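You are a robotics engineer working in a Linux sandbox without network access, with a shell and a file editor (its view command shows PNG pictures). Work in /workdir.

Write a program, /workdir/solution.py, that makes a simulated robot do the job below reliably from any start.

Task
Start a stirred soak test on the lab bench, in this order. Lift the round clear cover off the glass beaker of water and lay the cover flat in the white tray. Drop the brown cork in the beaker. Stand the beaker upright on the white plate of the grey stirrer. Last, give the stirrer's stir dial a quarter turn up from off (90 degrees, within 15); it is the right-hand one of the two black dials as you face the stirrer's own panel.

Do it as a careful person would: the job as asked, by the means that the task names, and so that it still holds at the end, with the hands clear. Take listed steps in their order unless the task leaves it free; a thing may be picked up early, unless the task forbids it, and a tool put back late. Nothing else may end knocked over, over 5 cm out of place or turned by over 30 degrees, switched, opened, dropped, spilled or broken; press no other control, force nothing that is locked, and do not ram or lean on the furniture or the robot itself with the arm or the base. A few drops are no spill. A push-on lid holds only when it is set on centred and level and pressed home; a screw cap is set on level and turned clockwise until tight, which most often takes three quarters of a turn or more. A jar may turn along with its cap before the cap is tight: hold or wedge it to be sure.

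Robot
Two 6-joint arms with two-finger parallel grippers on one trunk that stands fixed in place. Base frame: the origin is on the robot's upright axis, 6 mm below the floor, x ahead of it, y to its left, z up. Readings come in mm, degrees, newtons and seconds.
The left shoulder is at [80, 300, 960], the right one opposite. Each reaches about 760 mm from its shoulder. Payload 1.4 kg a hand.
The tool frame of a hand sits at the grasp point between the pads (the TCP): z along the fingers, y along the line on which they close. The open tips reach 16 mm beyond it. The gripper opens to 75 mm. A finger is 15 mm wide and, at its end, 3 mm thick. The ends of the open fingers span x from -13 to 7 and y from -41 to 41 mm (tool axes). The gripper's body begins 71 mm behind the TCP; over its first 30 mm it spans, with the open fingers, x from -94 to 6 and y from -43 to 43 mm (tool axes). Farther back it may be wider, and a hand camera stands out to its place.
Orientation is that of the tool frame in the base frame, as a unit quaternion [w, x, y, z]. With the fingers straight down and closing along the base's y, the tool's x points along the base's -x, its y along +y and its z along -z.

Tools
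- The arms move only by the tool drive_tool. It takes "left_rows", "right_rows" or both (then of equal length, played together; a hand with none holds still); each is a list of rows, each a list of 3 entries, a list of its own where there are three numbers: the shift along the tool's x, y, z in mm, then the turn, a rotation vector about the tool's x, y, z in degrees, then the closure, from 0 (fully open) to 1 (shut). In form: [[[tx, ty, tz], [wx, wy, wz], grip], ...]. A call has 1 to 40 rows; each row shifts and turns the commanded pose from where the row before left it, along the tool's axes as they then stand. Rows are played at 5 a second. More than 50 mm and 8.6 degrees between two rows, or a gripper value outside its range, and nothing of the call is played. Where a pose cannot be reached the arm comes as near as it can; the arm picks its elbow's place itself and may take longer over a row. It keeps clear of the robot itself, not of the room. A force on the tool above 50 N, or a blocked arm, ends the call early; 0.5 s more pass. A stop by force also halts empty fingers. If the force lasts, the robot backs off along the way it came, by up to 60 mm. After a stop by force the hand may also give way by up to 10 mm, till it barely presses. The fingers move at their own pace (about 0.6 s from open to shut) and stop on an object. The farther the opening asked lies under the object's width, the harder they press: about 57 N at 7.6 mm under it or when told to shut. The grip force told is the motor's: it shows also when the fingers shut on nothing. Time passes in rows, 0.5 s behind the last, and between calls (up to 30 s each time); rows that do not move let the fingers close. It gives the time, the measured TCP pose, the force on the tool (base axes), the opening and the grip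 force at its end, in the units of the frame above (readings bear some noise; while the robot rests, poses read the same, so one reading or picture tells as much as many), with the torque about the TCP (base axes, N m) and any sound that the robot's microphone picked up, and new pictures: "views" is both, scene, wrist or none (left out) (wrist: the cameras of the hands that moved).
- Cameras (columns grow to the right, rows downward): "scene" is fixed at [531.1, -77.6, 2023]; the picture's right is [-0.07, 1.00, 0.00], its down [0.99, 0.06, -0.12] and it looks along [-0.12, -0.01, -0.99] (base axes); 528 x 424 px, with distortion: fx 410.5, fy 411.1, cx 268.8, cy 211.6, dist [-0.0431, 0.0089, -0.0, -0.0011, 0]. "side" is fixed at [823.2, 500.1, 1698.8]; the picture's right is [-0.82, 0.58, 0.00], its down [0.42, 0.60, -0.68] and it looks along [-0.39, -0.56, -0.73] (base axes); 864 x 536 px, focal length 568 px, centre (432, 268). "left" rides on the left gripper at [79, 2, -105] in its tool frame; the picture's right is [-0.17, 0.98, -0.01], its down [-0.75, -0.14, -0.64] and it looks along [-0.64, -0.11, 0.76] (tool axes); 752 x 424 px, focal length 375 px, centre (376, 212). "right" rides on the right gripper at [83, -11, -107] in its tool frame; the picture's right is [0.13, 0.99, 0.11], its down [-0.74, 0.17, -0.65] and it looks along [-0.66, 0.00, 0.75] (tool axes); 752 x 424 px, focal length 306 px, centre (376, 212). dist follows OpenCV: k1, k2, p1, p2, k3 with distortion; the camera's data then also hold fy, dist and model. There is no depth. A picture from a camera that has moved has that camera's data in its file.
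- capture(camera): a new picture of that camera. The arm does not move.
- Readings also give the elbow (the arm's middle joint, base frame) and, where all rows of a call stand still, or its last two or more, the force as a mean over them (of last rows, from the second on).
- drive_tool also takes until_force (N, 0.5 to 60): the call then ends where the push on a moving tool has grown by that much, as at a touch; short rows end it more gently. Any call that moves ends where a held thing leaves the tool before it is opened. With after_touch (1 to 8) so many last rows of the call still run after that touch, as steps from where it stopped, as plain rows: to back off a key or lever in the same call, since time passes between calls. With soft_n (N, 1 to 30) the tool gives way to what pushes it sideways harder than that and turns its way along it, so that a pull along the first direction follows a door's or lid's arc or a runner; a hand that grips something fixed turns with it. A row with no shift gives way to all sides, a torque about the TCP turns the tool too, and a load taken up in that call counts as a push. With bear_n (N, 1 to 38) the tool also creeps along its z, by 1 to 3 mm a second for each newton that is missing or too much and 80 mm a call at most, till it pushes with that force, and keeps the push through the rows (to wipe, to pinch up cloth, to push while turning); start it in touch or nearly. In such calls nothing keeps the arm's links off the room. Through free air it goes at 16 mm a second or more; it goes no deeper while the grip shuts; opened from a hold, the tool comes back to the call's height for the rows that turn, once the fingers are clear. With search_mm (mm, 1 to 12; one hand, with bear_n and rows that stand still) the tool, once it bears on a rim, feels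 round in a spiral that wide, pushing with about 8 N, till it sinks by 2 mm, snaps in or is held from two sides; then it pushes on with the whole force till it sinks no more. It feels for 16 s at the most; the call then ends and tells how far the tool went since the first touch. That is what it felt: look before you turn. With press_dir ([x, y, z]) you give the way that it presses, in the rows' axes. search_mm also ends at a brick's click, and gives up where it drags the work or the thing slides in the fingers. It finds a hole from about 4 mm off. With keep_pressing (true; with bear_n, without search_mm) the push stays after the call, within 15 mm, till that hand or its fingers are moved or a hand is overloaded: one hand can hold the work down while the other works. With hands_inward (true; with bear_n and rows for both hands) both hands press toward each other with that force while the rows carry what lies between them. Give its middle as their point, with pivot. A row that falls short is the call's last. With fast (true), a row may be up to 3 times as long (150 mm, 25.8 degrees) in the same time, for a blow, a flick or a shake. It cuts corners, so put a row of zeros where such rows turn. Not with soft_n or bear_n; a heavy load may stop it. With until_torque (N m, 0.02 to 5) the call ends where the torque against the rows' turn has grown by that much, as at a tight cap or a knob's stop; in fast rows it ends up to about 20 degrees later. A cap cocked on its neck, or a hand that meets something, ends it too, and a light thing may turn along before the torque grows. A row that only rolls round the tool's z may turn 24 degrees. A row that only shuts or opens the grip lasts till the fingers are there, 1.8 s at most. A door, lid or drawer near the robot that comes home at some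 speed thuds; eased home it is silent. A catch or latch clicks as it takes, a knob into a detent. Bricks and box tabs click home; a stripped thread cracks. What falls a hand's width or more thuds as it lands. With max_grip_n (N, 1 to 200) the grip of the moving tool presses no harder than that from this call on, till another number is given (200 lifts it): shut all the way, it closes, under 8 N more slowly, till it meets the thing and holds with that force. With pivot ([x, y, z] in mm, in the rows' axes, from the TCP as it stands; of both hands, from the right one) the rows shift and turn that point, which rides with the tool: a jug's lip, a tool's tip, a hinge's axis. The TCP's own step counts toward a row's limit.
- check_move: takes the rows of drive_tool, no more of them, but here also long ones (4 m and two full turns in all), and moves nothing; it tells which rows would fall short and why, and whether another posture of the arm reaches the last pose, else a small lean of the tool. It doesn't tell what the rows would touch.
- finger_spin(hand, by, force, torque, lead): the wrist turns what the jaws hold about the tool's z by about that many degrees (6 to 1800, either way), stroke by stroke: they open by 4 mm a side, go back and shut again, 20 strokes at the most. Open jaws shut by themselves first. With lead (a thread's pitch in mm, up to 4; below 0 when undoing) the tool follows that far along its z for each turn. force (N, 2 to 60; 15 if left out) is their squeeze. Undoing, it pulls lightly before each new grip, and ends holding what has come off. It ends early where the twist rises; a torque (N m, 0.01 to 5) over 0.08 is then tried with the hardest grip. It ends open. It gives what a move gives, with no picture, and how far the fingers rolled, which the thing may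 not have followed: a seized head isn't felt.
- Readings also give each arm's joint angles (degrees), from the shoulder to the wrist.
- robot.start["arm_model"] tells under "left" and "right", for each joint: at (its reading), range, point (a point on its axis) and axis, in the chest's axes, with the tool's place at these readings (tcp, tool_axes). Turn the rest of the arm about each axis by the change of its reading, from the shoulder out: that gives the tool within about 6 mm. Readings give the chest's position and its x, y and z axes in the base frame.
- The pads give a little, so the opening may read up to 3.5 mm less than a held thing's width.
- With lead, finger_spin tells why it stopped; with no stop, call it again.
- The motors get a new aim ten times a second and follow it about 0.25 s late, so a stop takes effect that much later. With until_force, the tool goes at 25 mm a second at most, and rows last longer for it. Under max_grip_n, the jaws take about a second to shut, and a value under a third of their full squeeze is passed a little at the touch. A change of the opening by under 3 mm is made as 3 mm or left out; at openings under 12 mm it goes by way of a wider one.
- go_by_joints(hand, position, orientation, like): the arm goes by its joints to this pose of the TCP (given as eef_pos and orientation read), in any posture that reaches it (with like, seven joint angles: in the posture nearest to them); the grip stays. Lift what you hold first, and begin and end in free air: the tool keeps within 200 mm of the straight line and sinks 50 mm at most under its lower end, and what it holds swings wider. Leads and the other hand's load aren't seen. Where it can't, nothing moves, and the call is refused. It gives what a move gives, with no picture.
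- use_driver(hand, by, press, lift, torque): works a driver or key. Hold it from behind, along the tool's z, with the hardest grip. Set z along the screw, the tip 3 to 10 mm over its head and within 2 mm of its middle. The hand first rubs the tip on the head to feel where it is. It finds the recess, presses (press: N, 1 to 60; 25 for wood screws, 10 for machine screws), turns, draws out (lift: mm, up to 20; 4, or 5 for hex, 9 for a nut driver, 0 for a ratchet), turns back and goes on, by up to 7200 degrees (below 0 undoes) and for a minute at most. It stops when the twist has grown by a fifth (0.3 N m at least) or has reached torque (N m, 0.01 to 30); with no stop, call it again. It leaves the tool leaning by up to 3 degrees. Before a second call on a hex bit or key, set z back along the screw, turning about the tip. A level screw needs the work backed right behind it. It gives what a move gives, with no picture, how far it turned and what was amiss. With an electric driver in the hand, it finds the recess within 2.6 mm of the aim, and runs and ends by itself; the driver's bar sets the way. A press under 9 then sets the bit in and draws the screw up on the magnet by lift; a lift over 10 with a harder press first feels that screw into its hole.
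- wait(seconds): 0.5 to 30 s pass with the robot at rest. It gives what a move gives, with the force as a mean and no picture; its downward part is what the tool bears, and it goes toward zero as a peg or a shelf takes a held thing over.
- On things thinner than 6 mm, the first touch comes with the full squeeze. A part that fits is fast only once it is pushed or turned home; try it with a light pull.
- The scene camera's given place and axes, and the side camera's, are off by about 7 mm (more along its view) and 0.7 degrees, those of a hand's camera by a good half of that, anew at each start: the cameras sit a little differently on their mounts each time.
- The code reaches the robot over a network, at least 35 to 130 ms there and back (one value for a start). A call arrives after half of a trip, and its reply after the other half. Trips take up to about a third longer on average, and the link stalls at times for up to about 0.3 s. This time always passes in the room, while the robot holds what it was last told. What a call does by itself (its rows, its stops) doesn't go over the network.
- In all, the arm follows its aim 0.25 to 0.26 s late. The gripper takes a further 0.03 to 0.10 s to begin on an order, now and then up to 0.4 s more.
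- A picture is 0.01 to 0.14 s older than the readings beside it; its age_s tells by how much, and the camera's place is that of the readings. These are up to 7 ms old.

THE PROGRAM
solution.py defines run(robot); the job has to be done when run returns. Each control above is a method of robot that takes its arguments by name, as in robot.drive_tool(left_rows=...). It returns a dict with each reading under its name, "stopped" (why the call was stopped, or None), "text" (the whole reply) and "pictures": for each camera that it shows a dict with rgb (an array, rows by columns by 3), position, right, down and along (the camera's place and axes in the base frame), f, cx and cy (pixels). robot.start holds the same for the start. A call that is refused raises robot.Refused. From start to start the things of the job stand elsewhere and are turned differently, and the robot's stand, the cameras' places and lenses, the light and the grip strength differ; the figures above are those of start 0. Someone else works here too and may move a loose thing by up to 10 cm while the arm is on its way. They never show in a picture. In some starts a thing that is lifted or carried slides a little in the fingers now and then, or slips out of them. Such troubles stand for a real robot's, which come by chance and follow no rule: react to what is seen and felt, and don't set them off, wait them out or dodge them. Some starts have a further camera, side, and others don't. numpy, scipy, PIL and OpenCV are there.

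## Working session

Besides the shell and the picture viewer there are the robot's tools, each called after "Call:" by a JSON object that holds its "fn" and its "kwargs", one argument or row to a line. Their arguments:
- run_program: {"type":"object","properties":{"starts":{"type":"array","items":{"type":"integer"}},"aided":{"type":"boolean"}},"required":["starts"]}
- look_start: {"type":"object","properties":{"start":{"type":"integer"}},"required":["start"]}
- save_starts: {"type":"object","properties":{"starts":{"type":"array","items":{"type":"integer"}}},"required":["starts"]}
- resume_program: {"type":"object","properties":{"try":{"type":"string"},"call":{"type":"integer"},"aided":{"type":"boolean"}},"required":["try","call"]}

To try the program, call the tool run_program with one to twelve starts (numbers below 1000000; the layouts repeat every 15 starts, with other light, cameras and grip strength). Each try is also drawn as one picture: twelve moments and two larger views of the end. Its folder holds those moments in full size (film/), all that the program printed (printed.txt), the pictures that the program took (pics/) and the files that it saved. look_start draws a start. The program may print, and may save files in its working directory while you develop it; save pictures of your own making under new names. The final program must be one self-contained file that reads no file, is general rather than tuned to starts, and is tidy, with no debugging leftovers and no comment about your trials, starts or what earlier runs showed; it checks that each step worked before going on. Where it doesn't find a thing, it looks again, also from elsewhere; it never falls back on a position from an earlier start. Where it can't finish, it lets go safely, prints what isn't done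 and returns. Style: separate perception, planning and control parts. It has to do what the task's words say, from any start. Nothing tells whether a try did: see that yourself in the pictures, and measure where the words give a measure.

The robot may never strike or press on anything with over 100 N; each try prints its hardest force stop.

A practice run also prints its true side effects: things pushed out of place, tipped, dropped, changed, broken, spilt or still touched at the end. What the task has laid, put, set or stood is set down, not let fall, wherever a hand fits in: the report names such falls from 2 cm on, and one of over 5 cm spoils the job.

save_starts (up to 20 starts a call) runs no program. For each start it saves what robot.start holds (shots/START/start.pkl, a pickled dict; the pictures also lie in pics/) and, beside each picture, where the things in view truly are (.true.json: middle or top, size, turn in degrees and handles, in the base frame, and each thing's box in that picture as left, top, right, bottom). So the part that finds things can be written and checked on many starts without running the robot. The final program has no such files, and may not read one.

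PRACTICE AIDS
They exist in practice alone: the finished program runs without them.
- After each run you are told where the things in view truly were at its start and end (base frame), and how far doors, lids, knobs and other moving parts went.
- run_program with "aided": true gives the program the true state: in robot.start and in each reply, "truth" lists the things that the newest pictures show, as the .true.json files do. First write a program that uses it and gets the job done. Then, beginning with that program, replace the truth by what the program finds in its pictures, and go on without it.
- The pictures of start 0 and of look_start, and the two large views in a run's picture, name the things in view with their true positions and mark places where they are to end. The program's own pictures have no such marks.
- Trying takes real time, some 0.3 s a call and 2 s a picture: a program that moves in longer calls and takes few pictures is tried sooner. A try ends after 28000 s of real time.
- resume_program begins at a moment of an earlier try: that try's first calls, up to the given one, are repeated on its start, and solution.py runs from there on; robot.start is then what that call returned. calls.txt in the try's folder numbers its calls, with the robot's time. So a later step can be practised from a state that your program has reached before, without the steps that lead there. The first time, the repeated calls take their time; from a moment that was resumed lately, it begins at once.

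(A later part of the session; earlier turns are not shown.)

```bash
cd /workdir && cat src/a_geom.py src/b_fit.py
```

```text
"""Start a stirred soak test: uncover the beaker, add the cork, stand the beaker on the stirrer, turn the stir dial.

Lengths are in mm and angles in degrees, in the robot's base frame unless another frame is named.
The parts, in order: geometry, perception, planning, control, and the job's steps.
"""
import copy
from collections import namedtuple
from contextlib import suppress
from itertools import product, takewhile

import cv2
import numpy as np
from scipy.spatial.transform import Rotation

# ======================================================================================================
# Geometry
# ======================================================================================================

AHEAD, LEFT, UP = np.eye(3)
FLAT = np.array([1.0, 1.0, 0.0])
HANDS = ("left", "right")


def norm(vector):
    return float(np.linalg.norm(vector))


def unit(vector):
    return np.asarray(vector, float) / max(norm(vector), 1e-12)


def spin(vector):
    """Rotation matrix of a rotation vector."""
    return cv2.Rodrigues(np.radians(np.asarray(vector, float)))[0]


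def spin_of(matrix):
    """Rotation vector of a rotation matrix."""
    return np.degrees(Rotation.from_matrix(matrix).as_rotvec())


def bearing(vector):
    return float(np.degrees(np.arctan2(vector[1], vector[0])))


def heading(yaw):
    return spin(UP * yaw)[:, 0]


def wrapped(angle, period=360.0):
    return (angle + period / 2) % period - period / 2


def tool_axes(yaw, pitch, roll=0.0):
    """Fingers pointing along yaw and dipping by pitch. With no roll they close level, the camera beneath them."""
    return spin(UP * yaw) @ spin(LEFT * (90 + pitch)) @ spin(UP * roll)


class Pose:
    """A frame: its origin p and its axes, the columns of R."""

    def __init__(self, p=(0, 0, 0), R=np.eye(3)):
        self.p, self.R = np.array(p, float), np.array(R, float)

    def __matmul__(self, other):
        return Pose(self.p + self.R @ other.p, self.R @ other.R)

    def __add__(self, shift):
        return Pose(self.p + shift, self.R)

    def __call__(self, points):
        return np.asarray(points, float) @ self.R.T + self.p

    def local(self, points):
        return (np.asarray(points, float) - self.p) @ self.R

    def inverse(self):
        return Pose(-self.p @ self.R, self.R.T)

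    def advanced(self, distance):
        return self + self.R[:, 2] * distance

    def nudged(self, twist):
        """Shifted by twist[:3] and turned by twist[3:], in its own axes."""
        return self @ Pose(twist[:3], spin(twist[3:]))

    def swung(self, vector, pivot):
        """Turned by a rotation vector about a point."""
        turn = spin(vector)
        return Pose(pivot + turn @ (self.p - pivot), turn @ self.R)

    def toward(self, other, share):
        return Pose(self.p + share * (other.p - self.p), self.R @ spin(share * spin_of(self.R.T @ other.R)))


class Kinematics:
    """An arm with a slewing base, three pitch joints and a wrist that yaws and rolls."""

    def __init__(self, model, chest):
        self.used = np.flatnonzero(np.any(model["axis"], axis=1))
        self.rest = np.array(model["at"])[self.used]
        self.limits = np.array(model["range"])[self.used]
        self.points = np.array(model["point"])[self.used] + chest
        self.axes = np.array([unit(model["axis"][joint]) for joint in self.used])
        axes = Rotation.from_matrix(np.transpose(model["tool_axes"])).as_matrix()
        self.tool = Pose(np.add(model["tcp"], chest), axes)
        links = self.links([0, 0, 90, 0, 90, 0])
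        points = [link(point) for link, point in zip(links, self.points)]
        axes = [link.R @ axis for link, axis in zip(links, self.axes)]
        wrist = points[5] + axes[5] * ((points[4] - points[5]) @ axes[5])
        self.base = points[0]
        self.shoulder = complex(points[1][0] - points[0][0], points[1][2])
        self.upper, self.fore, self.palm = (complex(*(b - a)[::2]) for a, b in zip(points[1:4], points[2:4] + [wrist]))
        self.wrist = (links[-1] @ self.tool).local(wrist)
        self.senses = np.sign([axes[0][2], axes[4][2], axes[5][0]])

    def links(self, angles):
        """How each link has moved from where the model has it."""
        links = [Pose()]
        for point, axis, change in zip(self.points, self.axes, angles - self.rest):
            turn = spin(axis * change)
            links.append(links[-1] @ Pose(point - turn @ point, turn))
        return links[1:]

    def forward(self, angles):
        return self.links(angles)[-1] @ self.tool

    def inverse(self, pose):
        """Joint angles for a pose of the tool, with the elbow up; None if it is too far."""
        wrist = pose(self.wrist)
        slew = bearing(wrist - self.base)
        across, _, along = pose.R.T @ spin(UP * slew)
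        pitch = np.arctan2(-along[2], along[0])
        beneath = np.array([-np.sin(pitch), 0.0, -np.cos(pitch)])
        yaw = np.degrees(np.arcsin(np.clip(along[1], -1, 1)))
        roll = np.degrees(np.arctan2(np.linalg.det([beneath, across, along]), beneath @ across))
        span = complex(norm((wrist - self.base)[:2]), wrist[2]) - self.shoulder - self.palm * np.exp(-1j * pitch)
        upper, fore = abs(self.upper), abs(self.fore)
        cosine = (abs(span) ** 2 - upper ** 2 - fore ** 2) / (2 * upper * fore)
        if abs(cosine) > 1:
            return None
        bend = np.arccos(cosine)
        shoulder = np.angle(self.upper / span * (upper + fore * np.exp(-1j * bend)))
        elbow = bend - np.angle(self.upper / self.fore)
        pitches = np.degrees([shoulder, elbow + np.pi / 2, pitch - shoulder - elbow])
        return np.array([slew * self.senses[0], *pitches, 90 + yaw * self.senses[1], roll * self.senses[2]])


def oblong(length, width, z=0.0, corner=0.0):
    """A level ring of points round a rectangle, counterclockwise, with rounded corners if asked."""
    signs = np.array([[1, 1], [-1, 1], [-1, -1], [1, -1]])
    steps = np.array([0, 30, 60, 90] if corner else [0])
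    angles = np.radians(90 * np.arange(4)[:, None] + steps).ravel()
    centres = np.repeat(signs * [length / 2 - corner, width / 2 - corner], len(steps), axis=0)
    return np.column_stack([centres + corner * np.c_[np.cos(angles), np.sin(angles)], np.full(len(angles), z)])


def circle(radius, z=0.0, count=48):
    angles = np.arange(count) * 2 * np.pi / count
    return np.column_stack([radius * np.cos(angles), radius * np.sin(angles), np.full(count, z)])


class Solid:
    """The convex body between two rings of points, with what a picture shows of it.

    tone names the colour channel that sets it off and the sign of the step into it (0: either way).
    shown names the edges to look for: first and last ring, sides, and creases that face the camera.
    """

    def __init__(self, first, last, tone=("light", 0), shown="first last sides", clear=False):
        self.points = np.vstack([first, last])
        self.count, self.tone, self.shown, self.clear = len(first), tone, shown, clear

    def placed(self, pose, scale=1.0):
        return Solid(*np.split(pose(self.points * scale), 2), self.tone, self.shown, self.clear)

    def planes(self):
        """Outward normals and offsets of the side faces, then of the two ends."""
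        first, last = np.split(self.points, 2)
        normals = np.cross(np.roll(last, -1, 0) - first, last - np.roll(first, -1, 0))
        ends = [np.cross(ring - ring[0], np.roll(ring, -1, 0) - ring[0]).sum(0) for ring in (first, last)]
        normals = np.vstack([normals, *ends])
        anchors = np.vstack([(first + last + np.roll(first + last, -1, 0)) / 4, first.mean(0), last.mean(0)])
        outward = np.sign(np.sum(normals * (anchors - self.points.mean(0)), 1))
        normals *= (outward / np.linalg.norm(normals, axis=1))[:, None]
        return normals, np.sum(normals * anchors, 1)

    def distance(self, points):
        """How far points lie outside of it, at least; below zero inside."""
        normals, offsets = self.planes()
        return (points @ normals.T - offsets).max(-1)

    def hides(self, eye, points, slack=3.0):
        normals, offsets = self.planes()
        rates = (points - eye) @ normals.T + 1e-9
        shares = (offsets - normals @ eye) / rates
        enters, leaves = np.where(rates < 0, shares, 0).max(1), np.where(rates > 0, shares, np.inf).min(1)
        return (enters < leaves) & ((1 - enters) * np.linalg.norm(points - eye, axis=1) > slack)

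    def edges(self, eye):
        """The shown edges as pairs of indices into its points, and which of them lie on its outline."""
        normals, offsets = self.planes()
        facing, n = normals @ eye > offsets, self.count
        this, following = np.arange(n), (np.arange(n) + 1) % n
        groups = {"first": (this, following, facing[:n], facing[n]),
                  "last": (this + n, following + n, facing[:n], facing[n + 1]),
                  "sides": (following, following + n, facing[:n], facing[following])}
        pairs, outline = [np.zeros((0, 2), int)], [np.zeros(0, bool)]
        for name, (a, b, one, other) in groups.items():
            if name in self.shown:
                sharp = "creases" in self.shown and (name != "sides" or n < 8)
                drawn = (one != other) | (sharp & (one | self.clear))
                pairs.append(np.c_[a, b][drawn])
                outline.append((one != other)[drawn])
        return np.vstack(pairs), np.concatenate(outline)


# ======================================================================================================
# Perception: cameras, and fitting solids to the edges in their pictures
# ======================================================================================================

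class Edges:
    """An image's light, yellow and red channels and their slopes, in units of a clear edge."""

    CLEAR_EDGE = {"light": 0.016, "yellow": 0.007, "red": 0.02}
    SECTORS = 12

    def __init__(self, rgb):
        self.rgb = np.asarray(rgb)
        self.size = np.array(self.rgb.shape[1::-1])
        red, green, blue = cv2.split(cv2.GaussianBlur(self.rgb.astype(np.float32), (0, 0), 0.7))
        light = (red + green + blue) / 3 + 40
        self.channels = {"light": 2 * np.sqrt(light / np.median(light)),
                         "yellow": cv2.GaussianBlur(((red + green) / 2 - blue) / light, (0, 0), 0.8),
                         "red": cv2.GaussianBlur((red - (green + blue) / 2) / light, (0, 0), 0.6)}
        self.slopes = {name: np.dstack([cv2.Scharr(plane, -1, 1, 0), cv2.Scharr(plane, -1, 0, 1)])
                       / (32 * self.CLEAR_EDGE[name]) for name, plane in self.channels.items()}
        redder = cv2.blur(self.channels["red"], (3, 3)) - cv2.blur(self.channels["red"], (151, 151))
        self.brown = cv2.dilate((redder > 0.08).astype(np.uint8), np.ones((3, 3), np.uint8))
        self.maps = {}

    def edge_map(self, channel, signed, tolerance):
        """Per direction and pixel of the half-size picture: how well an edge that faces this way fits there."""
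        key = channel, signed, tolerance
        if key not in self.maps:
            slope = self.slopes[channel]
            layers = []
            for angle in np.arange(self.SECTORS) * 2 * np.pi / self.SECTORS:
                if not signed and angle >= np.pi - 1e-6:
                    layers += layers
                    break
                cosine, sine = np.float32([np.cos(angle), np.sin(angle)])
                across, along = slope[..., 0] * cosine + slope[..., 1] * sine, slope[..., 1] * cosine - slope[..., 0] * sine
                strength = np.maximum((across if signed else np.abs(across)) - 1.5 * np.abs(along), 0)
                layer = cv2.resize(strength / (strength + 1), None, fx=0.5, fy=0.5, interpolation=cv2.INTER_AREA)
                reach = int(tolerance / 4)
                layer = cv2.dilate(layer, cv2.getStructuringElement(cv2.MORPH_ELLIPSE, (2 * reach + 1,) * 2))
                layers.append(cv2.GaussianBlur(layer, (0, 0), tolerance / 4))
            self.maps[key] = np.array(layers)
        return self.maps[key]


class Picture(Edges):
    """A camera's image with its lens and its pose as read."""

    def __init__(self, data):
        super().__init__(data["rgb"])
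        axes = Rotation.from_matrix(np.column_stack([data["right"], data["down"], data["along"]])).as_matrix()
        self.pose = Pose(data["position"], axes)
        self.focal = np.array([data["f"], data.get("fy", data["f"])])
        self.centre = np.array([data["cx"], data["cy"]]) - 0.5
        self.distortion = data.get("dist")

    def project(self, camera, points):
        """Pixels of points as seen from a camera pose."""
        local = camera.local(points)
        flat = local[..., :2] / np.maximum(local[..., 2:], 5.0)
        if self.distortion is not None:
            k1, k2, p1, p2, k3 = self.distortion
            r2 = np.minimum(np.sum(flat ** 2, -1, keepdims=True), 2.0)
            flat = flat * (1 + r2 * (k1 + r2 * (k2 + r2 * k3)) + 2 * flat @ [[p2], [p1]]) + r2 * [p2, p1]
        return flat * self.focal + self.centre

    def ray(self, camera, pixel):
        flat = (np.asarray(pixel, float) - self.centre) / self.focal
        if self.distortion is not None:
            flat = cv2.undistortPoints(flat.reshape(1, 1, 2), np.eye(3), np.asarray(self.distortion, float)).ravel()
        return unit(camera.R @ [*flat, 1.0])


def sample(image, pixels, border=cv2.BORDER_REPLICATE):
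    """An image's values at a 2-D array of pixels."""
    return cv2.remap(image, pixels.astype(np.float32), None, cv2.INTER_LINEAR, borderMode=border)


class Belief:
    """Named groups of numbers with one joint Gaussian uncertainty."""

    def __init__(self, mean=(), covariance=np.zeros((0, 0)), slots=()):
        self.mean, self.covariance, self.slots = np.array(mean, float), covariance.copy(), dict(slots)

    def __contains__(self, name):
        return name in self.slots

    def __getitem__(self, name):
        return self.mean[self.slots[name]]

    def shifted(self, indices=(), change=0.0):
        other = Belief(self.mean, self.covariance, self.slots)
        other.mean[list(indices)] += change
        return other

    def indices(self, names):
        return np.concatenate([self.slots[name] for name in dict.fromkeys(names)])

    def spread(self, name):
        return np.sqrt(np.diag(self.covariance)[self.slots[name]])

    def set(self, name, values, spread):
        """Add a group, or forget what was known of it."""
        if name not in self.slots:
            self.slots[name] = len(self.mean) + np.arange(len(values))
            self.mean, self.covariance = np.pad(self.mean, (0, len(values))), np.pad(self.covariance, (0, len(values)))
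        slot = self.slots[name]
        self.mean[slot] = values
        self.covariance[slot, :] = self.covariance[:, slot] = 0
        return self.loosen(name, spread)

    def loosen(self, name, spread):
        slot = self.slots[name]
        self.covariance[slot, slot] += np.square(spread) + 1e-12
        return self

    def fade(self, name, kept, spread):
        """Let a group drift back toward zero with this spread, keeping a share of what it was."""
        slot = self.slots[name]
        self.mean[slot] *= kept
        self.covariance[slot, :] *= kept
        self.covariance[:, slot] *= kept
        self.loosen(name, np.sqrt(1 - kept ** 2) * np.asarray(spread))

    def informed(self, indices, rows, misses):
        """The belief after measurements rows @ change = misses, each of unit noise."""
        weight, linked = rows.T @ rows, self.covariance[:, indices]
        gain = linked @ np.linalg.inv(np.eye(len(indices)) + weight @ linked[indices])
        covariance = self.covariance - gain @ weight @ linked.T
        return Belief(self.mean + gain @ rows.T @ misses, (covariance + covariance.T) / 2, self.slots)


class Outline:
    """Points along the edges that a view should show of some things, and how they move with the belief."""

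    def __init__(self, view, belief, names, indices=(), spacing=4.0):
        picture, camera = view.picture, view.camera(belief)
        solids = [(name, solid) for name in names for solid in view.solids(belief, name)]
        screens = [solid for name in view.screens if name not in names for solid in view.solids(belief, name)]
        screens += [solid for name, solid in solids if name in view.screens]
        points = np.vstack([solid.points for _, solid in solids])
        pixels, in_front = picture.project(camera, points), camera.local(points)[:, 2] > 10
        parts, start = [], 0
        for index, (name, solid) in enumerate(solids):
            pairs, outer = solid.edges(camera.p)
            pairs += start
            spans = pixels[pairs[:, 1]] - pixels[pairs[:, 0]]
            lengths = np.minimum(np.linalg.norm(spans, axis=1), 600) * in_front[pairs].all(1)
            marks = np.arange(spacing / 2, lengths.sum(), spacing)
            edge = np.searchsorted(np.cumsum(lengths), marks)
            share = ((np.cumsum(lengths)[edge] - marks) / lengths[edge])[:, None]
            a, b = pairs[edge].T
            spots = share * pixels[a] + (1 - share) * pixels[b]
            normals = spans[edge] @ [[0, 1], [-1, 0]] / np.linalg.norm(spans[edge], axis=1, keepdims=True)
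            middle = pixels[start:start + len(solid.points)].mean(0)
            normals *= np.where(np.sum(normals * (middle - spots), 1) * (solid.tone[1] or 1) < 0, -1, 1)[:, None]
            seen = view.shows(name, spots)
            near = share / camera.local(points[a])[:, 2:], (1 - share) / camera.local(points[b])[:, 2:]
            places = (near[0] * points[a] + near[1] * points[b]) / (near[0] + near[1])
            for screen in screens:
                if screen is not solid and not screen.clear and seen.any():
                    seen &= ~screen.hides(camera.p, places)
            signed = (outer[edge] | solid.clear) & (solid.tone[1] != 0)
            parts.append([part[seen] for part in (a, b, share, spots, normals, signed, np.full(len(a), index))])
            start += len(solid.points)
        a, b, share, self.spots, self.normals, self.signed, self.solid = map(np.concatenate, zip(*parts))
        self.picture = picture
        self.channel = np.array([solid.tone[0] for _, solid in solids])[self.solid]
        self.pixel_size = camera.local((points[a] + points[b]) / 2)[:, 2] / picture.focal[0]
        self.motion = np.zeros((len(a), 2, len(indices)))
        for column, index in enumerate(indices):
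            other = belief.shifted([index], 1e-3)
            moved = np.vstack([solid.points for name in names for solid in view.solids(other, name)])
            change = (picture.project(view.camera(other), moved) - pixels) / 1e-3
            self.motion[..., column] = share * change[a] + (1 - share) * change[b]

    def kinds(self):
        for channel, signed in sorted(set(zip(self.channel, self.signed))):
            yield channel, signed, np.flatnonzero((self.channel == channel) & (self.signed == signed))

    def scores(self, changes, tolerance, most=260):
        """For each row of changes to the belief: about how many of the points come to lie on an edge."""
        total, stride = np.zeros(len(changes)), 1 + len(self.spots) // most
        for channel, signed, which in self.kinds():
            which, layers = which[::stride], self.picture.edge_map(channel, signed, tolerance)
            angles = np.arctan2(self.normals[which, 1], self.normals[which, 0])
            sector = np.rint(angles * len(layers) / (2 * np.pi)).astype(int) % len(layers)
            cells = ((self.spots[which, :, None] + self.motion[which] @ changes.T + 0.5) / 2).astype(int)
            column, row = np.clip(cells[:, 0], 0, layers.shape[2] - 1), np.clip(cells[:, 1], 0, layers.shape[1] - 1)
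            total += stride * layers[sector[:, None], row, column].sum(0)
        return total

    def offsets(self, reach):
        """How far along its normal each point is from the best edge nearby, and that edge's strength (0 to 1)."""
        steps = np.arange(-reach - 0.5, reach + 0.6, 0.5)
        offset, strength = np.zeros((2, len(self.spots)))
        for channel, signed, which in self.kinds():
            normals = self.normals[which, None]
            tangents = normals @ [[0, 1], [-1, 0]]
            line = self.spots[which, None] + steps[:, None] * normals
            slope = np.mean([sample(self.picture.slopes[channel], line + side * tangents) for side in (-2, 0, 2)], 0)
            across, along = np.sum(slope * normals, 2), np.sum(slope * tangents, 2)
            across = across if signed else np.abs(across)
            before, here, after = across[:, :-2], across[:, 1:-1], across[:, 2:]
            peaks = np.maximum(here - np.abs(along[:, 1:-1]), 0) * (here > before) * (here >= after)
            best = np.arange(len(which)), np.argmax(peaks * np.exp(-(steps[1:-1] / reach) ** 2), 1)
            bend = np.minimum(before[best] - 2 * here[best] + after[best], -1e-9)
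            offset[which] = steps[1:-1][best[1]] + np.clip(0.25 * (before[best] - after[best]) / bend, -0.25, 0.25)
            strength[which] = peaks[best] ** 2 / (peaks[best] ** 2 + 0.5)
        return offset, strength

    def support(self):
        """The share of the outline that lies on edges; less where little of it is in view."""
        offset, strength = self.offsets(3.0)
        hits = strength * np.exp(-0.5 * (offset / np.hypot(0.9, 0.5 / self.pixel_size)) ** 2)
        return float(hits.sum() / (len(hits) + 5))


def search(view, belief, names, indices):
    """The change of the belief, within its uncertainty, that lays the things best on the picture's edges."""
    random = np.random.default_rng(0)
    values, vectors = np.linalg.eigh(belief.covariance[np.ix_(indices, indices)])
    root = vectors * np.sqrt(np.maximum(values, 0))
    outline = Outline(view, belief, names, indices)
    if len(outline.spots) < 8:
        return np.zeros(len(indices))
    effect = outline.motion.reshape(-1, len(indices)) @ root
    values, vectors = np.linalg.eigh(effect.T @ effect / len(outline.spots))
    telling = values >= min(0.1, values[-1])
    travel, basis = np.sqrt(values[telling]), root @ vectors[:, telling]
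    crowd = np.vstack([np.zeros(len(travel)), 1.2 * random.standard_normal((5000, len(travel)))])
    for tolerance in [step for step in (16, 8, 4) if step < 1.5 * travel[-1]] + [2]:
        for _ in range(5):
            merit = 0.3 * outline.scores(crowd @ basis.T, tolerance) - 0.5 * np.sum(crowd ** 2, 1)
            elite = crowd[np.argsort(-merit)[:50]]
            parents = elite[random.integers(len(elite), size=(3, 700))]
            jitter = random.standard_normal(parents[0].shape) * np.minimum(0.5, 0.4 * tolerance / travel)
            crowd = np.vstack([elite, parents[0] + random.random((700, 1)) * (0.7 * (parents[1] - parents[2]) + jitter)])
    return basis @ crowd[0]


def fit(view, names, belief, guess):
    """The belief after fitting the named things to a view, searching from a guess, and their outline as it then lies."""
    indices = belief.indices(view.groups(names))
    current = guess.shifted(indices, search(view, guess, names, indices))
    for reach in (4.0, 3.0, 2.5, 2.0):
        outline = Outline(view, current, names, indices)
        if not len(outline.spots):
            break
        offset, strength = outline.offsets(reach)
        rows = np.einsum("nik,ni->nk", outline.motion, outline.normals)
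        misses = offset + rows @ (current.mean - belief.mean)[indices]
        noise = np.hypot(0.5, 0.3 / outline.pixel_size)
        for _ in range(4):
            left = (misses - rows @ (current.mean - belief.mean)[indices]) / (noise * reach / 2)
            weight = np.sqrt(strength / (1 + left ** 2)) / (2.5 * noise)
            current = belief.informed(indices, rows * weight[:, None], misses * weight)
    return current, Outline(view, current, names)
```

```bash
cd /workdir && cat src/c_world.py src/d_find.py
```

```text
# ======================================================================================================
# Perception: the things' shapes, and what is known of where they are
# ======================================================================================================

DARK, PALE, PLAIN = ("light", -1), ("light", 1), ("light", 0)
YELLOW, BLUE, BROWN = ("yellow", 1), ("yellow", -1), ("red", 1)

# Nominal sizes. Each thing's true scale is measured in the pictures.
BENCH_HEIGHT, PLATE_HEIGHT, PLATE_WIDTH = 880.0, 100.0, 175.0
BEAKER_RADIUS, BEAKER_HEIGHT, WATER_RADIUS, WATER_LEVEL = 35.0, 95.0, 32.8, 19.5
COVER_RADIUS, COVER_THICKNESS = 45.0, 4.6
CORK_RADIUS, CORK_LENGTH = 11.8, 44.0
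TRAY_FLOOR, TRAY_RIM, TRAY_HEIGHT = 4.0, 7.5, 29.5
KNOB_DEPTH, BAR_DEPTH, BAR_WIDTH = 12.6, 24.6, 7.6
BEVEL = 0.5  # rounded edges show this far inside a thing's size

# The stirrer's frame lies on the bench under the plate's middle, x away from the panel.
# A dial's frame has z out of the panel and x toward the off mark.
HOUSING_SIDE = np.array([[-150.7, 99, 9.3], [-138.9, 99, 86.0], [118.3, 99, 84.5], [118.3, 99, 9.3]])
HOUSING = Solid(HOUSING_SIDE, HOUSING_SIDE * [1, -1, 1])
PLATE = Solid(oblong(PLATE_WIDTH - 1, PLATE_WIDTH - 1, 93.3), oblong(PLATE_WIDTH + 1, PLATE_WIDTH + 1, 98.7), PALE)
STIR_SEAT, HEAT_SEAT = (Pose([-147.9, side, 48.0], spin(LEFT * -81.4)) for side in (-45.2, 45.2))
KNOB = Solid(circle(16.7, 0, 24), circle(15.8, KNOB_DEPTH, 24), DARK)
BAR = Solid(oblong(30.7, BAR_WIDTH, KNOB_DEPTH), oblong(30.7, BAR_WIDTH, BAR_DEPTH), DARK, "last sides")
POINTER = Solid(oblong(10.4, 2.8, BAR_DEPTH) + 10.1 * AHEAD, oblong(10.4, 2.8, BAR_DEPTH + 0.2) + 10.1 * AHEAD, PALE)
COVER = [Solid(circle(COVER_RADIUS - BEVEL, 0.2), circle(COVER_RADIUS - BEVEL, COVER_THICKNESS - 0.2), tone)
         for tone in (YELLOW, PLAIN)]
GLASS = Solid(circle(BEAKER_RADIUS - BEVEL, 1), circle(BEAKER_RADIUS - BEVEL, BEAKER_HEIGHT - BEVEL))
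CORK = Solid(circle(CORK_RADIUS, BEVEL - CORK_LENGTH / 2, 24), circle(CORK_RADIUS, CORK_LENGTH / 2 - BEVEL, 24),
             BROWN).placed(Pose(R=spin(LEFT * 90)))

# Sections of a finger in the tool frame: z, the x of its two flanks, and the y of its pad and its back when shut.
FINGER_SECTIONS = [(14.0, 7.0, -5.8, 0.1, 2.8), (-12.5, 7.0, -28.2, 0.8, 7.4), (-44.0, 7.0, -50.3, 1.6, 20.4),
                   (-52.0, 7.0, -70.0, 3.0, 24.0), (-68.0, 7.0, -85.0, 3.0, 24.0)]
GRIPPER_BODY = Solid(oblong(100, 86, -58) - 44 * AHEAD, oblong(100, 86, -101) - 44 * AHEAD, shown="")
FULL_OPENING, TIP_REACH = 75.0, 16.0


def read_pose(reply, hand):
    return Pose(reply[f"{hand}_eef_pos"], Rotation.from_quat(np.roll(reply[f"{hand}_orientation"], -1)).as_matrix())


def sheet(ring, tone):
    """A flat patch whose whole border shows."""
    return Solid(ring - 0.1 * UP, ring, tone, "first last", clear=True)


def tray_rim(length, width):
    """The edges of the pale rim round a tray's opening, as (ring, tone). A glaring bench may be paler still."""
    outer = oblong(length + 2 * TRAY_RIM, width + 2 * TRAY_RIM, 0, 14)
    return [(oblong(length, width, 0, 7), DARK), (outer, PALE), (outer, PLAIN)]


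def gripper_solids(opening):
    solids = [GRIPPER_BODY]
    for side in (1, -1):
        rings = [np.array([[x, side * (opening / 2 + y), z] for x, y in ((near, pad), (near, back), (far, back), (far, pad))])
                 for z, near, far, pad, back in FINGER_SECTIONS]
        solids += [Solid(a, b, DARK, shown) for a, b, shown in zip(rings, rings[1:], ("first sides", "sides", "", ""))]
    return solids


# For the groups of the belief: how far off a guess from a picture may be, and how little is known without one.
SPREADS = {"room": ([0, 0.015], [15, 0.08]),
           "stirrer": ([5, 5, 2.5], [99, 99, 30]),
           "edge": ([2, 2, 0.5], [99, 99, 30]),
           "tray": ([10, 10, 3, 20, 20, 0], [99, 99, 30, 20, 20, 2]),
           "beaker": ([5, 5, 0, 0, 0, 0], [99, 99, 0, 0, 0, 0]),
           "cover": ([5, 5, 0, 0, 0, 0], [99, 99, 0, 0, 0, 0]),
           "cork": ([5, 5, 0, 0, 0, 12], [99, 99, 0.4, 0, 0, 40])}


class World:
    """The things' places and sizes and the errors of the cameras and arms, as one belief.

    A loose thing has a pose on its holder: the bench, the plate, the tray, the beaker's rim or a hand.
    In a hand, its numbers tell how it has slid since it was taken.
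    Methods that take a belief answer for that one instead of the present one.
    """

    LOOSE = ("beaker", "cover", "cork")
    PLAY = [0.7] * 3 + [0.15] * 3  # the error of the tool's pose that is each posture's own

    def __init__(self, start):
        self.kinematics = {hand: Kinematics(start["arm_model"][hand], np.array(start["chest position"])) for hand in HANDS}
        self.mounts = {hand: read_pose(start, hand).inverse() @ Picture(start["pictures"][hand]).pose for hand in HANDS}
        self.angles, self.opening, self.holder, self.taken, self.clutter = {}, {}, {}, {}, None
        self.belief = Belief()
        self.belief.set("room", [0.0, 1.0], SPREADS["room"][1])
        self.belief.set("dial", [0.0], 0.0)
        self.belief.set("sizes", [1.0, 1.0, 1.0, WATER_LEVEL], [0.012, 0.012, 0.025, 1.5])
        for camera in ("scene", "side"):
            self.belief.set(camera, np.zeros(6), [4, 4, 10, 0.5, 0.5, 0.5])
        for hand in HANDS:
            self.belief.set(f"{hand} mount", np.zeros(6), [2, 2, 5, 0.3, 0.3, 0.3])
            self.belief.set(f"{hand} joints", np.zeros(6), [0.55, 0.25, 0.35, 2.2, 1.3, 2.2])
            self.belief.set(f"{hand} base", np.zeros(3), [9, 5, 3])
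            self.belief.set(f"{hand} play", np.zeros(6), self.PLAY)
        self.read(start)

    def read(self, reply):
        """Take in the robot's readings. The tool's pose gives the joint angles more finely than they are told."""
        for hand in HANDS:
            angles = self.kinematics[hand].inverse(read_pose(reply, hand))
            if angles is None:
                angles = np.array(reply[f"{hand}_joint angles"])[self.kinematics[hand].used]
            self.belief.fade(f"{hand} play", np.exp(-norm(angles - self.angles.get(hand, angles)) / 40), self.PLAY)
            self.angles[hand], self.opening[hand] = angles, reply[f"{hand}_opening"]

    def things(self):
        return [name for name, holder in self.holder.items() if holder != "beaker" or holder in self.holder]

    def stack(self, name):
        """A thing and the cover on it."""
        return [name] + ["cover"] * (name == self.holder.get("cover") == "beaker")

    def groups(self, name):
        """The groups of the belief that a thing's or a hand's place depends on."""
        if name in HANDS:
            return [f"{name} joints", f"{name} base", f"{name} play"]
        if name in self.LOOSE:
            holder = self.holder[name]
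            return [name, "sizes", "room"] + (self.groups(holder) if holder in HANDS + self.LOOSE else [])
        return ["room", "stirrer", "dial"] if name in ("stirrer", "dial") else ["room", name]

    def scale(self, name="stirrer", belief=None):
        belief = belief or self.belief
        return belief["room"][1] * (belief["sizes"][self.LOOSE.index(name)] if name in self.LOOSE else 1.0)

    def seat(self, holder, belief=None):
        """The frame that the things on a holder are placed in."""
        belief = belief or self.belief
        if holder in HANDS:
            return self.tool(holder, belief=belief)
        if holder == "beaker":
            return self.pose(holder, belief).advanced(BEAKER_HEIGHT * self.scale(holder, belief))
        floor, scale = belief["room"]
        return Pose(UP * (floor + scale * (BENCH_HEIGHT + {"bench": 0.0, "tray": TRAY_FLOOR, "plate": PLATE_HEIGHT}[holder])))

    def level(self, holder="bench"):
        return self.seat(holder).p[2]

    def pose(self, name, belief=None):
        belief = belief or self.belief
        seat, values = self.seat(self.holder[name], belief), belief[name]
        if self.holder[name] in HANDS:
            return seat.nudged(values) @ self.taken[name]
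        return seat.nudged(values if name in self.LOOSE else [values[0], values[1], 0, 0, 0, values[2]])

    def dial(self):
        """The stir dial's frame, turned as the dial is."""
        return self.pose("stirrer") @ Pose(STIR_SEAT.p * self.scale(), STIR_SEAT.R @ spin(-UP * self.belief["dial"]))

    def middle(self, holder):
        """The middle of the plate or of the tray's floor."""
        return self.pose("stirrer" if holder == "plate" else holder).p * FLAT + self.level(holder) * UP

    def load(self, hand):
        """The thing that a hand holds, if any."""
        return next((name for name, holder in self.holder.items() if holder == hand), None)

    def hold(self, hand):
        """The pose of a hand's load in the tool frame."""
        return self.tool(hand).inverse() @ self.pose(self.load(hand)) if self.load(hand) else Pose()

    def lens(self, hand):
        """The pose of a hand's camera in the tool frame."""
        return self.mounts[hand].nudged(self.belief[f"{hand} mount"])

    def tool(self, hand, angles=None, belief=None):
        """Where the tool truly is when the motors read these angles."""
        belief = belief or self.belief
        angles = self.angles[hand] if angles is None else angles
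        pose = self.kinematics[hand].forward(angles + belief[f"{hand} joints"]) + belief[f"{hand} base"]
        return pose.nudged(belief[f"{hand} play"])

    def motor_angles(self, hand, pose):
        """The readings at which the tool is truly at a pose; None if it is too far."""
        play = Pose().nudged(self.belief[f"{hand} play"])
        angles = self.kinematics[hand].inverse(pose @ play.inverse() + -self.belief[f"{hand} base"])
        return None if angles is None else angles - self.belief[f"{hand} joints"]

    def put(self, name, holder, place, spread):
        """Note that a loose thing now rests on a holder, at or under a place."""
        self.holder[name] = holder
        self.belief.set(name, [*self.seat(holder).local(place)[:2], 0, 0, 0, 0], [spread, spread, 0, 0, 0, 0])

    def take(self, name, hand):
        """Note that a hand has shut on a thing, which settles a little between the pads."""
        self.taken[name] = self.tool(hand).inverse() @ self.pose(name)
        self.holder[name] = hand
        self.belief.set(name, np.zeros(6), self.freedom(name, 2.0))

    def freedom(self, name, distance):
        """The spreads with which a thing may have shifted on its holder by about this distance."""
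        if self.holder[name] in HANDS:
            return [distance, 2, distance, 15, 15, 8] if name == "cork" else [distance, 1, distance, 2, min(distance, 15), 2]
        turning = 2.0 * distance * (name == "cork")
        return {"stirrer": [distance, distance, distance / 3],
                "tray": [distance, distance, distance / 2, 0, 0, 0]}.get(name, [distance, distance, 0, 0, 0, turning])

    def solids(self, name, belief=None):
        belief = belief or self.belief
        pose, scale = self.pose("stirrer" if name == "dial" else name, belief), self.scale(name, belief)
        if name in ("stirrer", "dial"):
            parts = [part.placed(STIR_SEAT @ Pose(R=spin(-UP * belief["dial"]))) for part in (BAR, POINTER)]
            if name == "stirrer":
                parts = [HOUSING, PLATE, *(part.placed(HEAT_SEAT) for part in (KNOB, BAR, POINTER)), KNOB.placed(STIR_SEAT), *parts]
        elif name == "beaker":
            parts = [GLASS, sheet(circle(WATER_RADIUS, belief["sizes"][3]), BLUE)]
        elif name == "tray":
            (length, width, height), scale = belief[name][3:], 1.0
            parts = [sheet(ring + height * UP, tone) for ring, tone in tray_rim(length, width)]
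            parts.append(Solid(*(oblong(length + TRAY_RIM, width + TRAY_RIM, z, 10) for z in (0, height - 3)), DARK, "first",
                               clear=self.holder.get("cover") in ("tray", *HANDS)))
        elif name == "edge":
            parts = [Solid(*[[[0, y, 0], [3000, y, 0], [3000, y, -1]] for y in (start, start + 50)], shown="sides", clear=True)
                     for start in range(-400, 400, 50)]
        else:
            parts = COVER if name == "cover" else [CORK]
        return [part.placed(pose, scale) for part in parts]


class View:
    """One picture, with the robot as it stood when the picture was taken."""

    def __init__(self, world, source, data):
        self.world, self.source, self.picture = world, source, Picture(data)
        self.angles = dict(world.angles)
        self.free = np.ones(self.picture.rgb.shape[:2], np.uint8)
        if source in HANDS:
            self.mount = world.kinematics[source].forward(self.angles[source]).inverse() @ self.picture.pose
            self.gripper = gripper_solids(world.opening[source])
            self.free[self.silhouette(self.solids(world.belief, source), 5)] = 0
        camera = self.camera(world.belief)
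        for hand in set(HANDS) - {source}:
            centres, radii = arm_balls(world, hand, self.angles[hand], world.opening[hand])
            for pixel, radius, depth in zip(self.picture.project(camera, centres), radii, camera.local(centres)[:, 2]):
                if depth > 100:
                    cv2.circle(self.free, pixel.astype(int).tolist(), int((radius + 12) * self.picture.focal[0] / depth), 0, -1)

    @property
    def screens(self):
        """The things that can hide one another."""
        return [name for name in self.world.things() if name != "edge"] + [self.source] * (self.source in HANDS)

    def camera(self, belief):
        if self.source in HANDS:
            tool = self.world.tool(self.source, self.angles[self.source], belief)
            return (tool @ self.mount).nudged(belief[f"{self.source} mount"])
        return self.picture.pose.nudged(belief[self.source])

    def groups(self, names):
        own = [f"{self.source} mount", *self.world.groups(self.source)] if self.source in HANDS else [self.source]
        return own + [group for name in names for group in self.world.groups(name)]

    def solids(self, belief, name):
        if name == self.source:
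            tool = self.world.tool(name, self.angles[name], belief)
            return [solid.placed(tool) for solid in self.gripper]
        return self.world.solids(name, belief)

    def shows(self, name, pixels):
        """Which pixels of a thing lie in the picture, clear of the robot and of a cork afloat in it."""
        column, row = np.clip(pixels, 0, self.picture.size - 1).astype(int).T
        clear = (self.free[row, column] > 0) | (name == self.source)
        if name == "beaker" and "cork" not in self.world.holder:
            clear &= self.picture.brown[row, column] == 0
        return np.all((pixels > 3) & (pixels < self.picture.size - 4), 1) & clear

    def sees(self, belief, name):
        """Whether most of a thing lies in the picture, clear of the robot and the stirrer."""
        camera, points = self.camera(belief), self.solids(belief, name)[0].points
< truncated lines 274-283 >
...t32)
            cv2.fillConvexPoly(mask, cv2.convexHull(corners), 1)
        return cv2.dilate(mask, np.ones((2 * margin + 1,) * 2, np.uint8)) > 0


def hand_balls(opening):
    """Balls that wrap the fingers and the gripper's body, in the tool frame."""
    sections = np.array(FINGER_SECTIONS)
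    sections[0, 0] = TIP_REACH - 1
    shares = np.linspace(0, len(sections) - 1, 9)
    sections = np.column_stack([np.interp(shares, np.arange(len(sections)), column) for column in sections.T])
    points = [[x, side * (opening / 2 + back), z] for z, near, far, _, back in sections
              for x in np.linspace(near, far, 4) for side in (1, -1)]
    points += [[x, y, z] for x in np.linspace(-94, 6, 5) for y in (-43, 0, 43) for z in (-71, -101)]
    return np.array(points), np.ones(len(points))


def arm_balls(world, hand, angles, opening):
    """Centres and radii of balls that wrap an arm, with its hand and that hand's camera."""
    kinematics, tool = world.kinematics[hand], world.tool(hand, angles)
    links = kinematics.links(angles + world.belief[f"{hand} joints"])
    _, shoulder, elbow, wrist, motor, _ = (link(point) + world.belief[f"{hand} base"]
                                           for link, point in zip(links, kinematics.points))
    centres, radii = hand_balls(opening)
    camera, hub = tool(world.lens(hand).advanced(-12).p), tool(kinematics.wrist)
    neck = hub + 42 * tool.R[:, 2]
    rods = [(shoulder, elbow, 45, 6), (elbow, wrist, 42, 7), (wrist, hub, 42, 3), (hub, motor, 42, 2), (hub, neck, 34, 3),
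            (neck, camera, 7, 8), (camera, camera, 15, 1)]
    return (np.vstack([tool(centres)] + [np.linspace(start, end, count) for start, end, _, count in rods]),
            np.concatenate([radii] + [np.full(count, radius) for _, _, radius, count in rods]))


# ======================================================================================================
# Perception: finding things anew, and keeping track of them
# ======================================================================================================

class TopView(Edges):
    """A view redrawn from straight above, true to scale at one height."""

    CORNER, EXTENT, CELL = np.array([-100.0, -1000.0]), (460, 800), 2.5

    def __init__(self, view, height):
        rows, columns = np.indices(self.EXTENT[::-1])
        self.places = np.dstack([self.place(np.dstack([columns, rows])), np.full(rows.shape, height)])
        camera = view.camera(view.world.belief)
        self.pixels = view.picture.project(camera, self.places)
        super().__init__(sample(view.picture.rgb, self.pixels))
        self.free = sample(view.free, self.pixels, cv2.BORDER_CONSTANT) * (camera.local(self.places)[..., 2] > 50)
        if "edge" in view.world.belief:
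            self.free *= view.world.pose("edge").local(self.places)[..., 0] > 0

    @classmethod
    def place(cls, cells):
        return cls.CORNER + cls.CELL * np.asarray(cells)

    @classmethod
    def cells(cls, places):
        return (places[..., :2] - cls.CORNER) / cls.CELL

    def ring_scores(self, ring, tone):
        """How well a convex ring fits round each place of the half-size view, for each quarter of the ring."""
        layers = self.edge_map(tone[0], tone[1] != 0, 3)
        corners = np.vstack([ring, ring[:1]])[:, :2] / (2 * self.CELL)
        lengths = np.r_[0, np.cumsum(np.linalg.norm(np.diff(corners, axis=0), axis=1))]
        marks = (np.arange(32) + 0.5) * lengths[-1] / 32
        spots = np.column_stack([np.interp(marks, lengths, column) for column in corners.T])
        normals = np.diff(corners, axis=0)[np.searchsorted(lengths, marks) - 1] @ [[0, 1], [-1, 0]] * (tone[1] or 1)
        scores = np.zeros((4, *layers.shape[1:]), np.float32)
        for index, (spot, normal) in enumerate(zip(np.rint(spots).astype(int), normals)):
            layer = layers[round(bearing(normal) * len(layers) / 360) % len(layers)]
            scores[index // 8] += np.roll(layer, -spot[::-1], (0, 1))
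        return scores / 8

    def sweep(self, patterns, count):
        """The best places for patterns, each a label and some (ring, tone) pairs, as (place, label)."""
        best = np.zeros((self.EXTENT[1] // 2, self.EXTENT[0] // 2), np.float32)
        choice = np.zeros(best.shape, int)
        for index, (_, rings) in enumerate(patterns):
            quarters = sum(self.ring_scores(ring, tone) for ring, tone in rings) / len(rings)
            score = (quarters.mean(0) + 0.5 * quarters.min(0)) * self.free[::2, ::2]
            choice[score > best] = index
            best = np.maximum(best, score)
        found = []
        while len(found) < count and best.max() > 0:
            column, row = cv2.minMaxLoc(best)[3]
            found.append((self.place([2 * column + 0.5, 2 * row + 0.5]), patterns[choice[row, column]][0]))
            cv2.circle(best, (column, row), 4, 0, -1)
        return found


def turned(ring, yaw):
    return ring @ spin(UP * yaw).T


def guess_stirrer(world, view):
    """The stirrer may be under each pale square, facing either way."""
    height, eye = BENCH_HEIGHT + PLATE_HEIGHT, view.camera(world.belief).p
    patterns = [((yaw, seeming), [(turned(oblong(PLATE_WIDTH, PLATE_WIDTH), yaw) * seeming, PALE)])
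                for yaw in range(-90, 0, 5) for seeming in np.geomspace(0.78, 1.3, 11)]
    for place, (yaw, seeming) in TopView(view, height).sweep(patterns, 3):
        nearer = eye[2] / (eye[2] + (seeming - 1) * height)  # a larger stirrer stands on a higher bench
        for quarter in (0, 90):
            yield {"room": [0.0, seeming * nearer], "stirrer": [*(eye[:2] + nearer * (place - eye[:2])), yaw + quarter]}


def guess_edge(world, view):
    """The bench's front edge is the first long straight line before the stirrer."""
    top, stirrer = TopView(view, world.level()), world.pose("stirrer")
    layers = top.edge_map("light", False, 2)
    gaps, spans = np.arange(160.0, 450.0, 2.5), np.arange(-450.0, 450.0, 10.0)
    yaws = bearing(stirrer.R[:, 0]) + np.arange(-35, 35, 0.5)
    scores = np.zeros((len(yaws), len(gaps)))
    for row, yaw in enumerate(yaws):
        cells = top.cells(stirrer.p - gaps[:, None, None] * heading(yaw) + spans[:, None] * heading(yaw + 90))
        seen = sample(top.free, cells, cv2.BORDER_CONSTANT)
        layer = layers[round(yaw * len(layers) / 360) % len(layers)]
        scores[row] = np.sum(sample(layer, cells / 2 - 0.25) * seen, 1) / (seen.sum(1) + 15)
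    row = np.argmax(scores.max(1))
    gap = gaps[np.argmax(scores[row] > 0.65 * scores.max())] + 2
    yield {"edge": [*(stirrer.p - gap * heading(yaws[row]))[:2], yaws[row]]}


def guess_tray(world, view):
    """The tray may be where an oblong rim has a shaded wall inside it, and a floor nearly as white as the plate."""
    height = TRAY_HEIGHT * world.scale()
    sizes = [world.belief["tray"][3:5]] if "tray" in world.belief else [
        (length, width) for length in range(140, 205, 10) for width in range(110, min(length, 160), 10)]
    patterns = [((yaw, length, width), [(turned(ring, yaw), tone) for ring, tone in tray_rim(length, width)[:2]])
                for yaw in range(0, 180, 6) for length, width in sizes]
    top = TopView(view, world.level() + height)
    plate = view.picture.project(view.camera(world.belief), world.pose("stirrer")(circle(50, PLATE_HEIGHT)))
    if view.source not in HANDS and view.shows("stirrer", plate).all():
        light = view.picture.channels["light"]
        top.free *= cv2.blur(sample(light, top.pixels), (25, 25)) > 0.82 * np.median(sample(light, plate[None]))
    for place, shape in top.sweep(patterns, 4):
        yield {"tray": [*place, *shape, height]}


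def guess_round(world, view, name, height, radius, tones):
    """A round thing may be where a level circle shows at this height over its holder."""
    scale = world.scale(name)
    top = TopView(view, world.level(world.holder[name]) + height * scale)
    for tone in tones:
        for place, _ in top.sweep([(None, [(circle(radius * scale * share), tone)]) for share in (0.96, 1.0, 1.04)], 3):
            yield {name: [*place, 0, 0, 0, 0]}


def guess_beaker(world, view):
    if "cover" in world.stack("beaker"):
        yield from guess_round(world, view, "beaker", BEAKER_HEIGHT, COVER_RADIUS, (YELLOW, PLAIN))
    else:
        yield from guess_round(world, view, "beaker", BEAKER_HEIGHT, BEAKER_RADIUS, (PLAIN,))
    yield from guess_round(world, view, "beaker", WATER_LEVEL, WATER_RADIUS, (BLUE, PLAIN))


def guess_cover(world, view):
    return guess_round(world, view, "cover", COVER_THICKNESS, COVER_RADIUS, (YELLOW, PLAIN))


def guess_cork(world, view):
    radius, length = CORK_RADIUS * world.scale("cork"), CORK_LENGTH * world.scale("cork")
    patterns = [(yaw, [(turned(oblong(length + 2, 2 * radius + 2), yaw), BROWN)]) for yaw in range(0, 180, 15)]
    top = TopView(view, world.level(world.holder["cork"]) + radius)
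    top.free *= top.brown
    for place, yaw in top.sweep(patterns, 3):
        yield {"cork": [*place, radius, 0, 0, yaw]}


GUESSES = {"stirrer": guess_stirrer, "edge": guess_edge, "tray": guess_tray,
           "beaker": guess_beaker, "cover": guess_cover, "cork": guess_cork}


def clutter_map(world, view):
    """For each cell of a top view: how far off the nearest unknown thing on the bench is."""
    top = TopView(view, world.level())
    known = np.any([view.silhouette(world.solids(name), 7) for name in world.things() if name != "edge"], 0)
    open_bench = (top.free > sample(known.astype(np.uint8), top.pixels)) & (world.pose("edge").local(top.places)[..., 0] > 12)
    light, yellow = (np.linalg.norm(top.slopes[channel], axis=2) for channel in ("light", "yellow"))
    marked = cv2.blur((((light > 3) | (yellow > 2.5)) & open_bench).astype(np.float32), (7, 7)) > 0.25
    marked &= cv2.blur(marked.astype(np.float32), (25, 25)) > 0.2
    return cv2.distanceTransform((~marked).astype(np.uint8), cv2.DIST_L2, 3) * top.CELL


Sighting = namedtuple("Sighting", "rating belief")


def sighting(view, name, belief, guess):
    belief, outline = fit(view, view.world.stack(name), belief, guess)
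    return Sighting(outline.support(), belief)


def best(sightings):
    return max(sightings, key=lambda seen: seen.rating, default=Sighting(0.0, None))


def scan(view, name, near=None):
    """Sightings of a thing on its holder, all over a view or near a place."""
    world = view.world
    for values in GUESSES[name](world, view):
        guess, belief = world.belief.shifted(), world.belief.shifted()
        for group, numbers in values.items():
            guess.set(group, numbers, SPREADS[group][0])
            belief.set(group, numbers, SPREADS[group][1])
        if near is None or norm(FLAT * (world.pose(name, guess).p - near)) < 160:
            yield sighting(view, name, belief, guess)


class Eyes:
    """Takes pictures and keeps the world's belief in step with them."""

    PLAIN_SIGHT, SURE, LIKELY, FAINT = 0.7, 0.45, 0.35, 0.25  # ratings

    def __init__(self, robot, world):
        self.robot, self.world = robot, world
        self.fixed = [camera for camera in ("scene", "side") if camera in robot.start["pictures"]]

    def accept(self, seen, least):
        if seen.rating >= least:
            self.world.belief = seen.belief
        return seen.rating >= least

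    def view(self, source):
        """A new picture, lined up by the hand's own fingers and by the stirrer."""
        world = self.world
        view = View(world, source, self.robot.capture(camera=source)["pictures"][source])
        for name in [source] * (source in HANDS and not world.load(source)) + ["stirrer"] * ("stirrer" in world.holder):
            self.accept(sighting(view, name, world.belief, world.belief), self.SURE)
        return view

    def follow(self, view, name):
        """Fit a thing where it is believed to be, unless it shows much better nearby. Tells whether it was seen."""
        world, belief = self.world, self.world.belief
        stayed = sighting(view, name, belief, belief)
        if self.accept(stayed, self.PLAIN_SIGHT):
            return True
        anywhere, *guesses = (belief.shifted().loosen(name, world.freedom(name, distance)) for distance in (60, 6, 20))
        moved = best(sighting(view, name, anywhere, guess) for guess in guesses)
        if max(stayed.rating, moved.rating) < self.SURE:
            moved = best([moved, *scan(view, name, world.pose(name).p)])
        return self.accept(moved, max(stayed.rating + 0.1, self.LIKELY)) or self.accept(stayed, self.FAINT)

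    def borne_out(self, views, name, origin, seen):
        """A sighting from one view, fitted to and rated by all other views that should show it."""
        belief, ratings = seen.belief, [seen.rating]
        for view in views:
            if view is not origin and view.sees(belief, name):
                again = sighting(view, name, belief, belief)
                ratings.append(again.rating)
                if again.rating > self.FAINT:
                    belief = again.belief
        return Sighting(sum(ratings) / (len(ratings) + 0.25), belief)

    def find(self, views, name, holders=("bench",)):
        """Look all over some views for a thing on any of these holders. Returns the rating of its best sighting."""
        world, before, found = self.world, dict(self.world.holder), {}
        for holder in holders:
            world.holder[name], leads = holder, {}
            for view, seen in sorted(((view, seen) for view in views for seen in scan(view, name)), key=lambda lead: -lead[1].rating):
                leads.setdefault((view, *np.rint(world.pose(name, seen.belief).p[:2] / 15)), (view, seen))
            found[holder] = best(self.borne_out(views, name, *lead) for lead in list(leads.values())[:8])
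        world.holder[name] = max(found, key=lambda holder: found[holder].rating)
        seen = found[world.holder[name]]
        if not self.accept(seen, self.FAINT):
            world.holder = before
        return seen.rating

    def read_dial(self, view):
        """Fit the stir dial's bar and pointer at any angle. Tells whether they were seen."""
        guesses = [self.world.belief.shifted().set("dial", [angle], 10.0) for angle in range(0, 181, 20)]
        return self.accept(best(sighting(view, "dial", guess, guess) for guess in guesses), self.FAINT)

    def sees_cork_afloat(self, view):
        """Whether the beaker's lower half shows a patch of brown about as large as the cork."""
        world, camera = self.world, view.camera(self.world.belief)
        lower_half = Solid(circle(WATER_RADIUS), circle(WATER_RADIUS, BEAKER_HEIGHT / 2))
        beaker, scale = world.pose("beaker"), world.scale("beaker")
        inside = view.silhouette([lower_half.placed(beaker, scale)])
        area = np.sum(view.picture.brown[inside]) * (camera.local(beaker.p)[2] / view.picture.focal[0]) ** 2
        return area > 0.2 * 2 * CORK_RADIUS * CORK_LENGTH * scale ** 2
```

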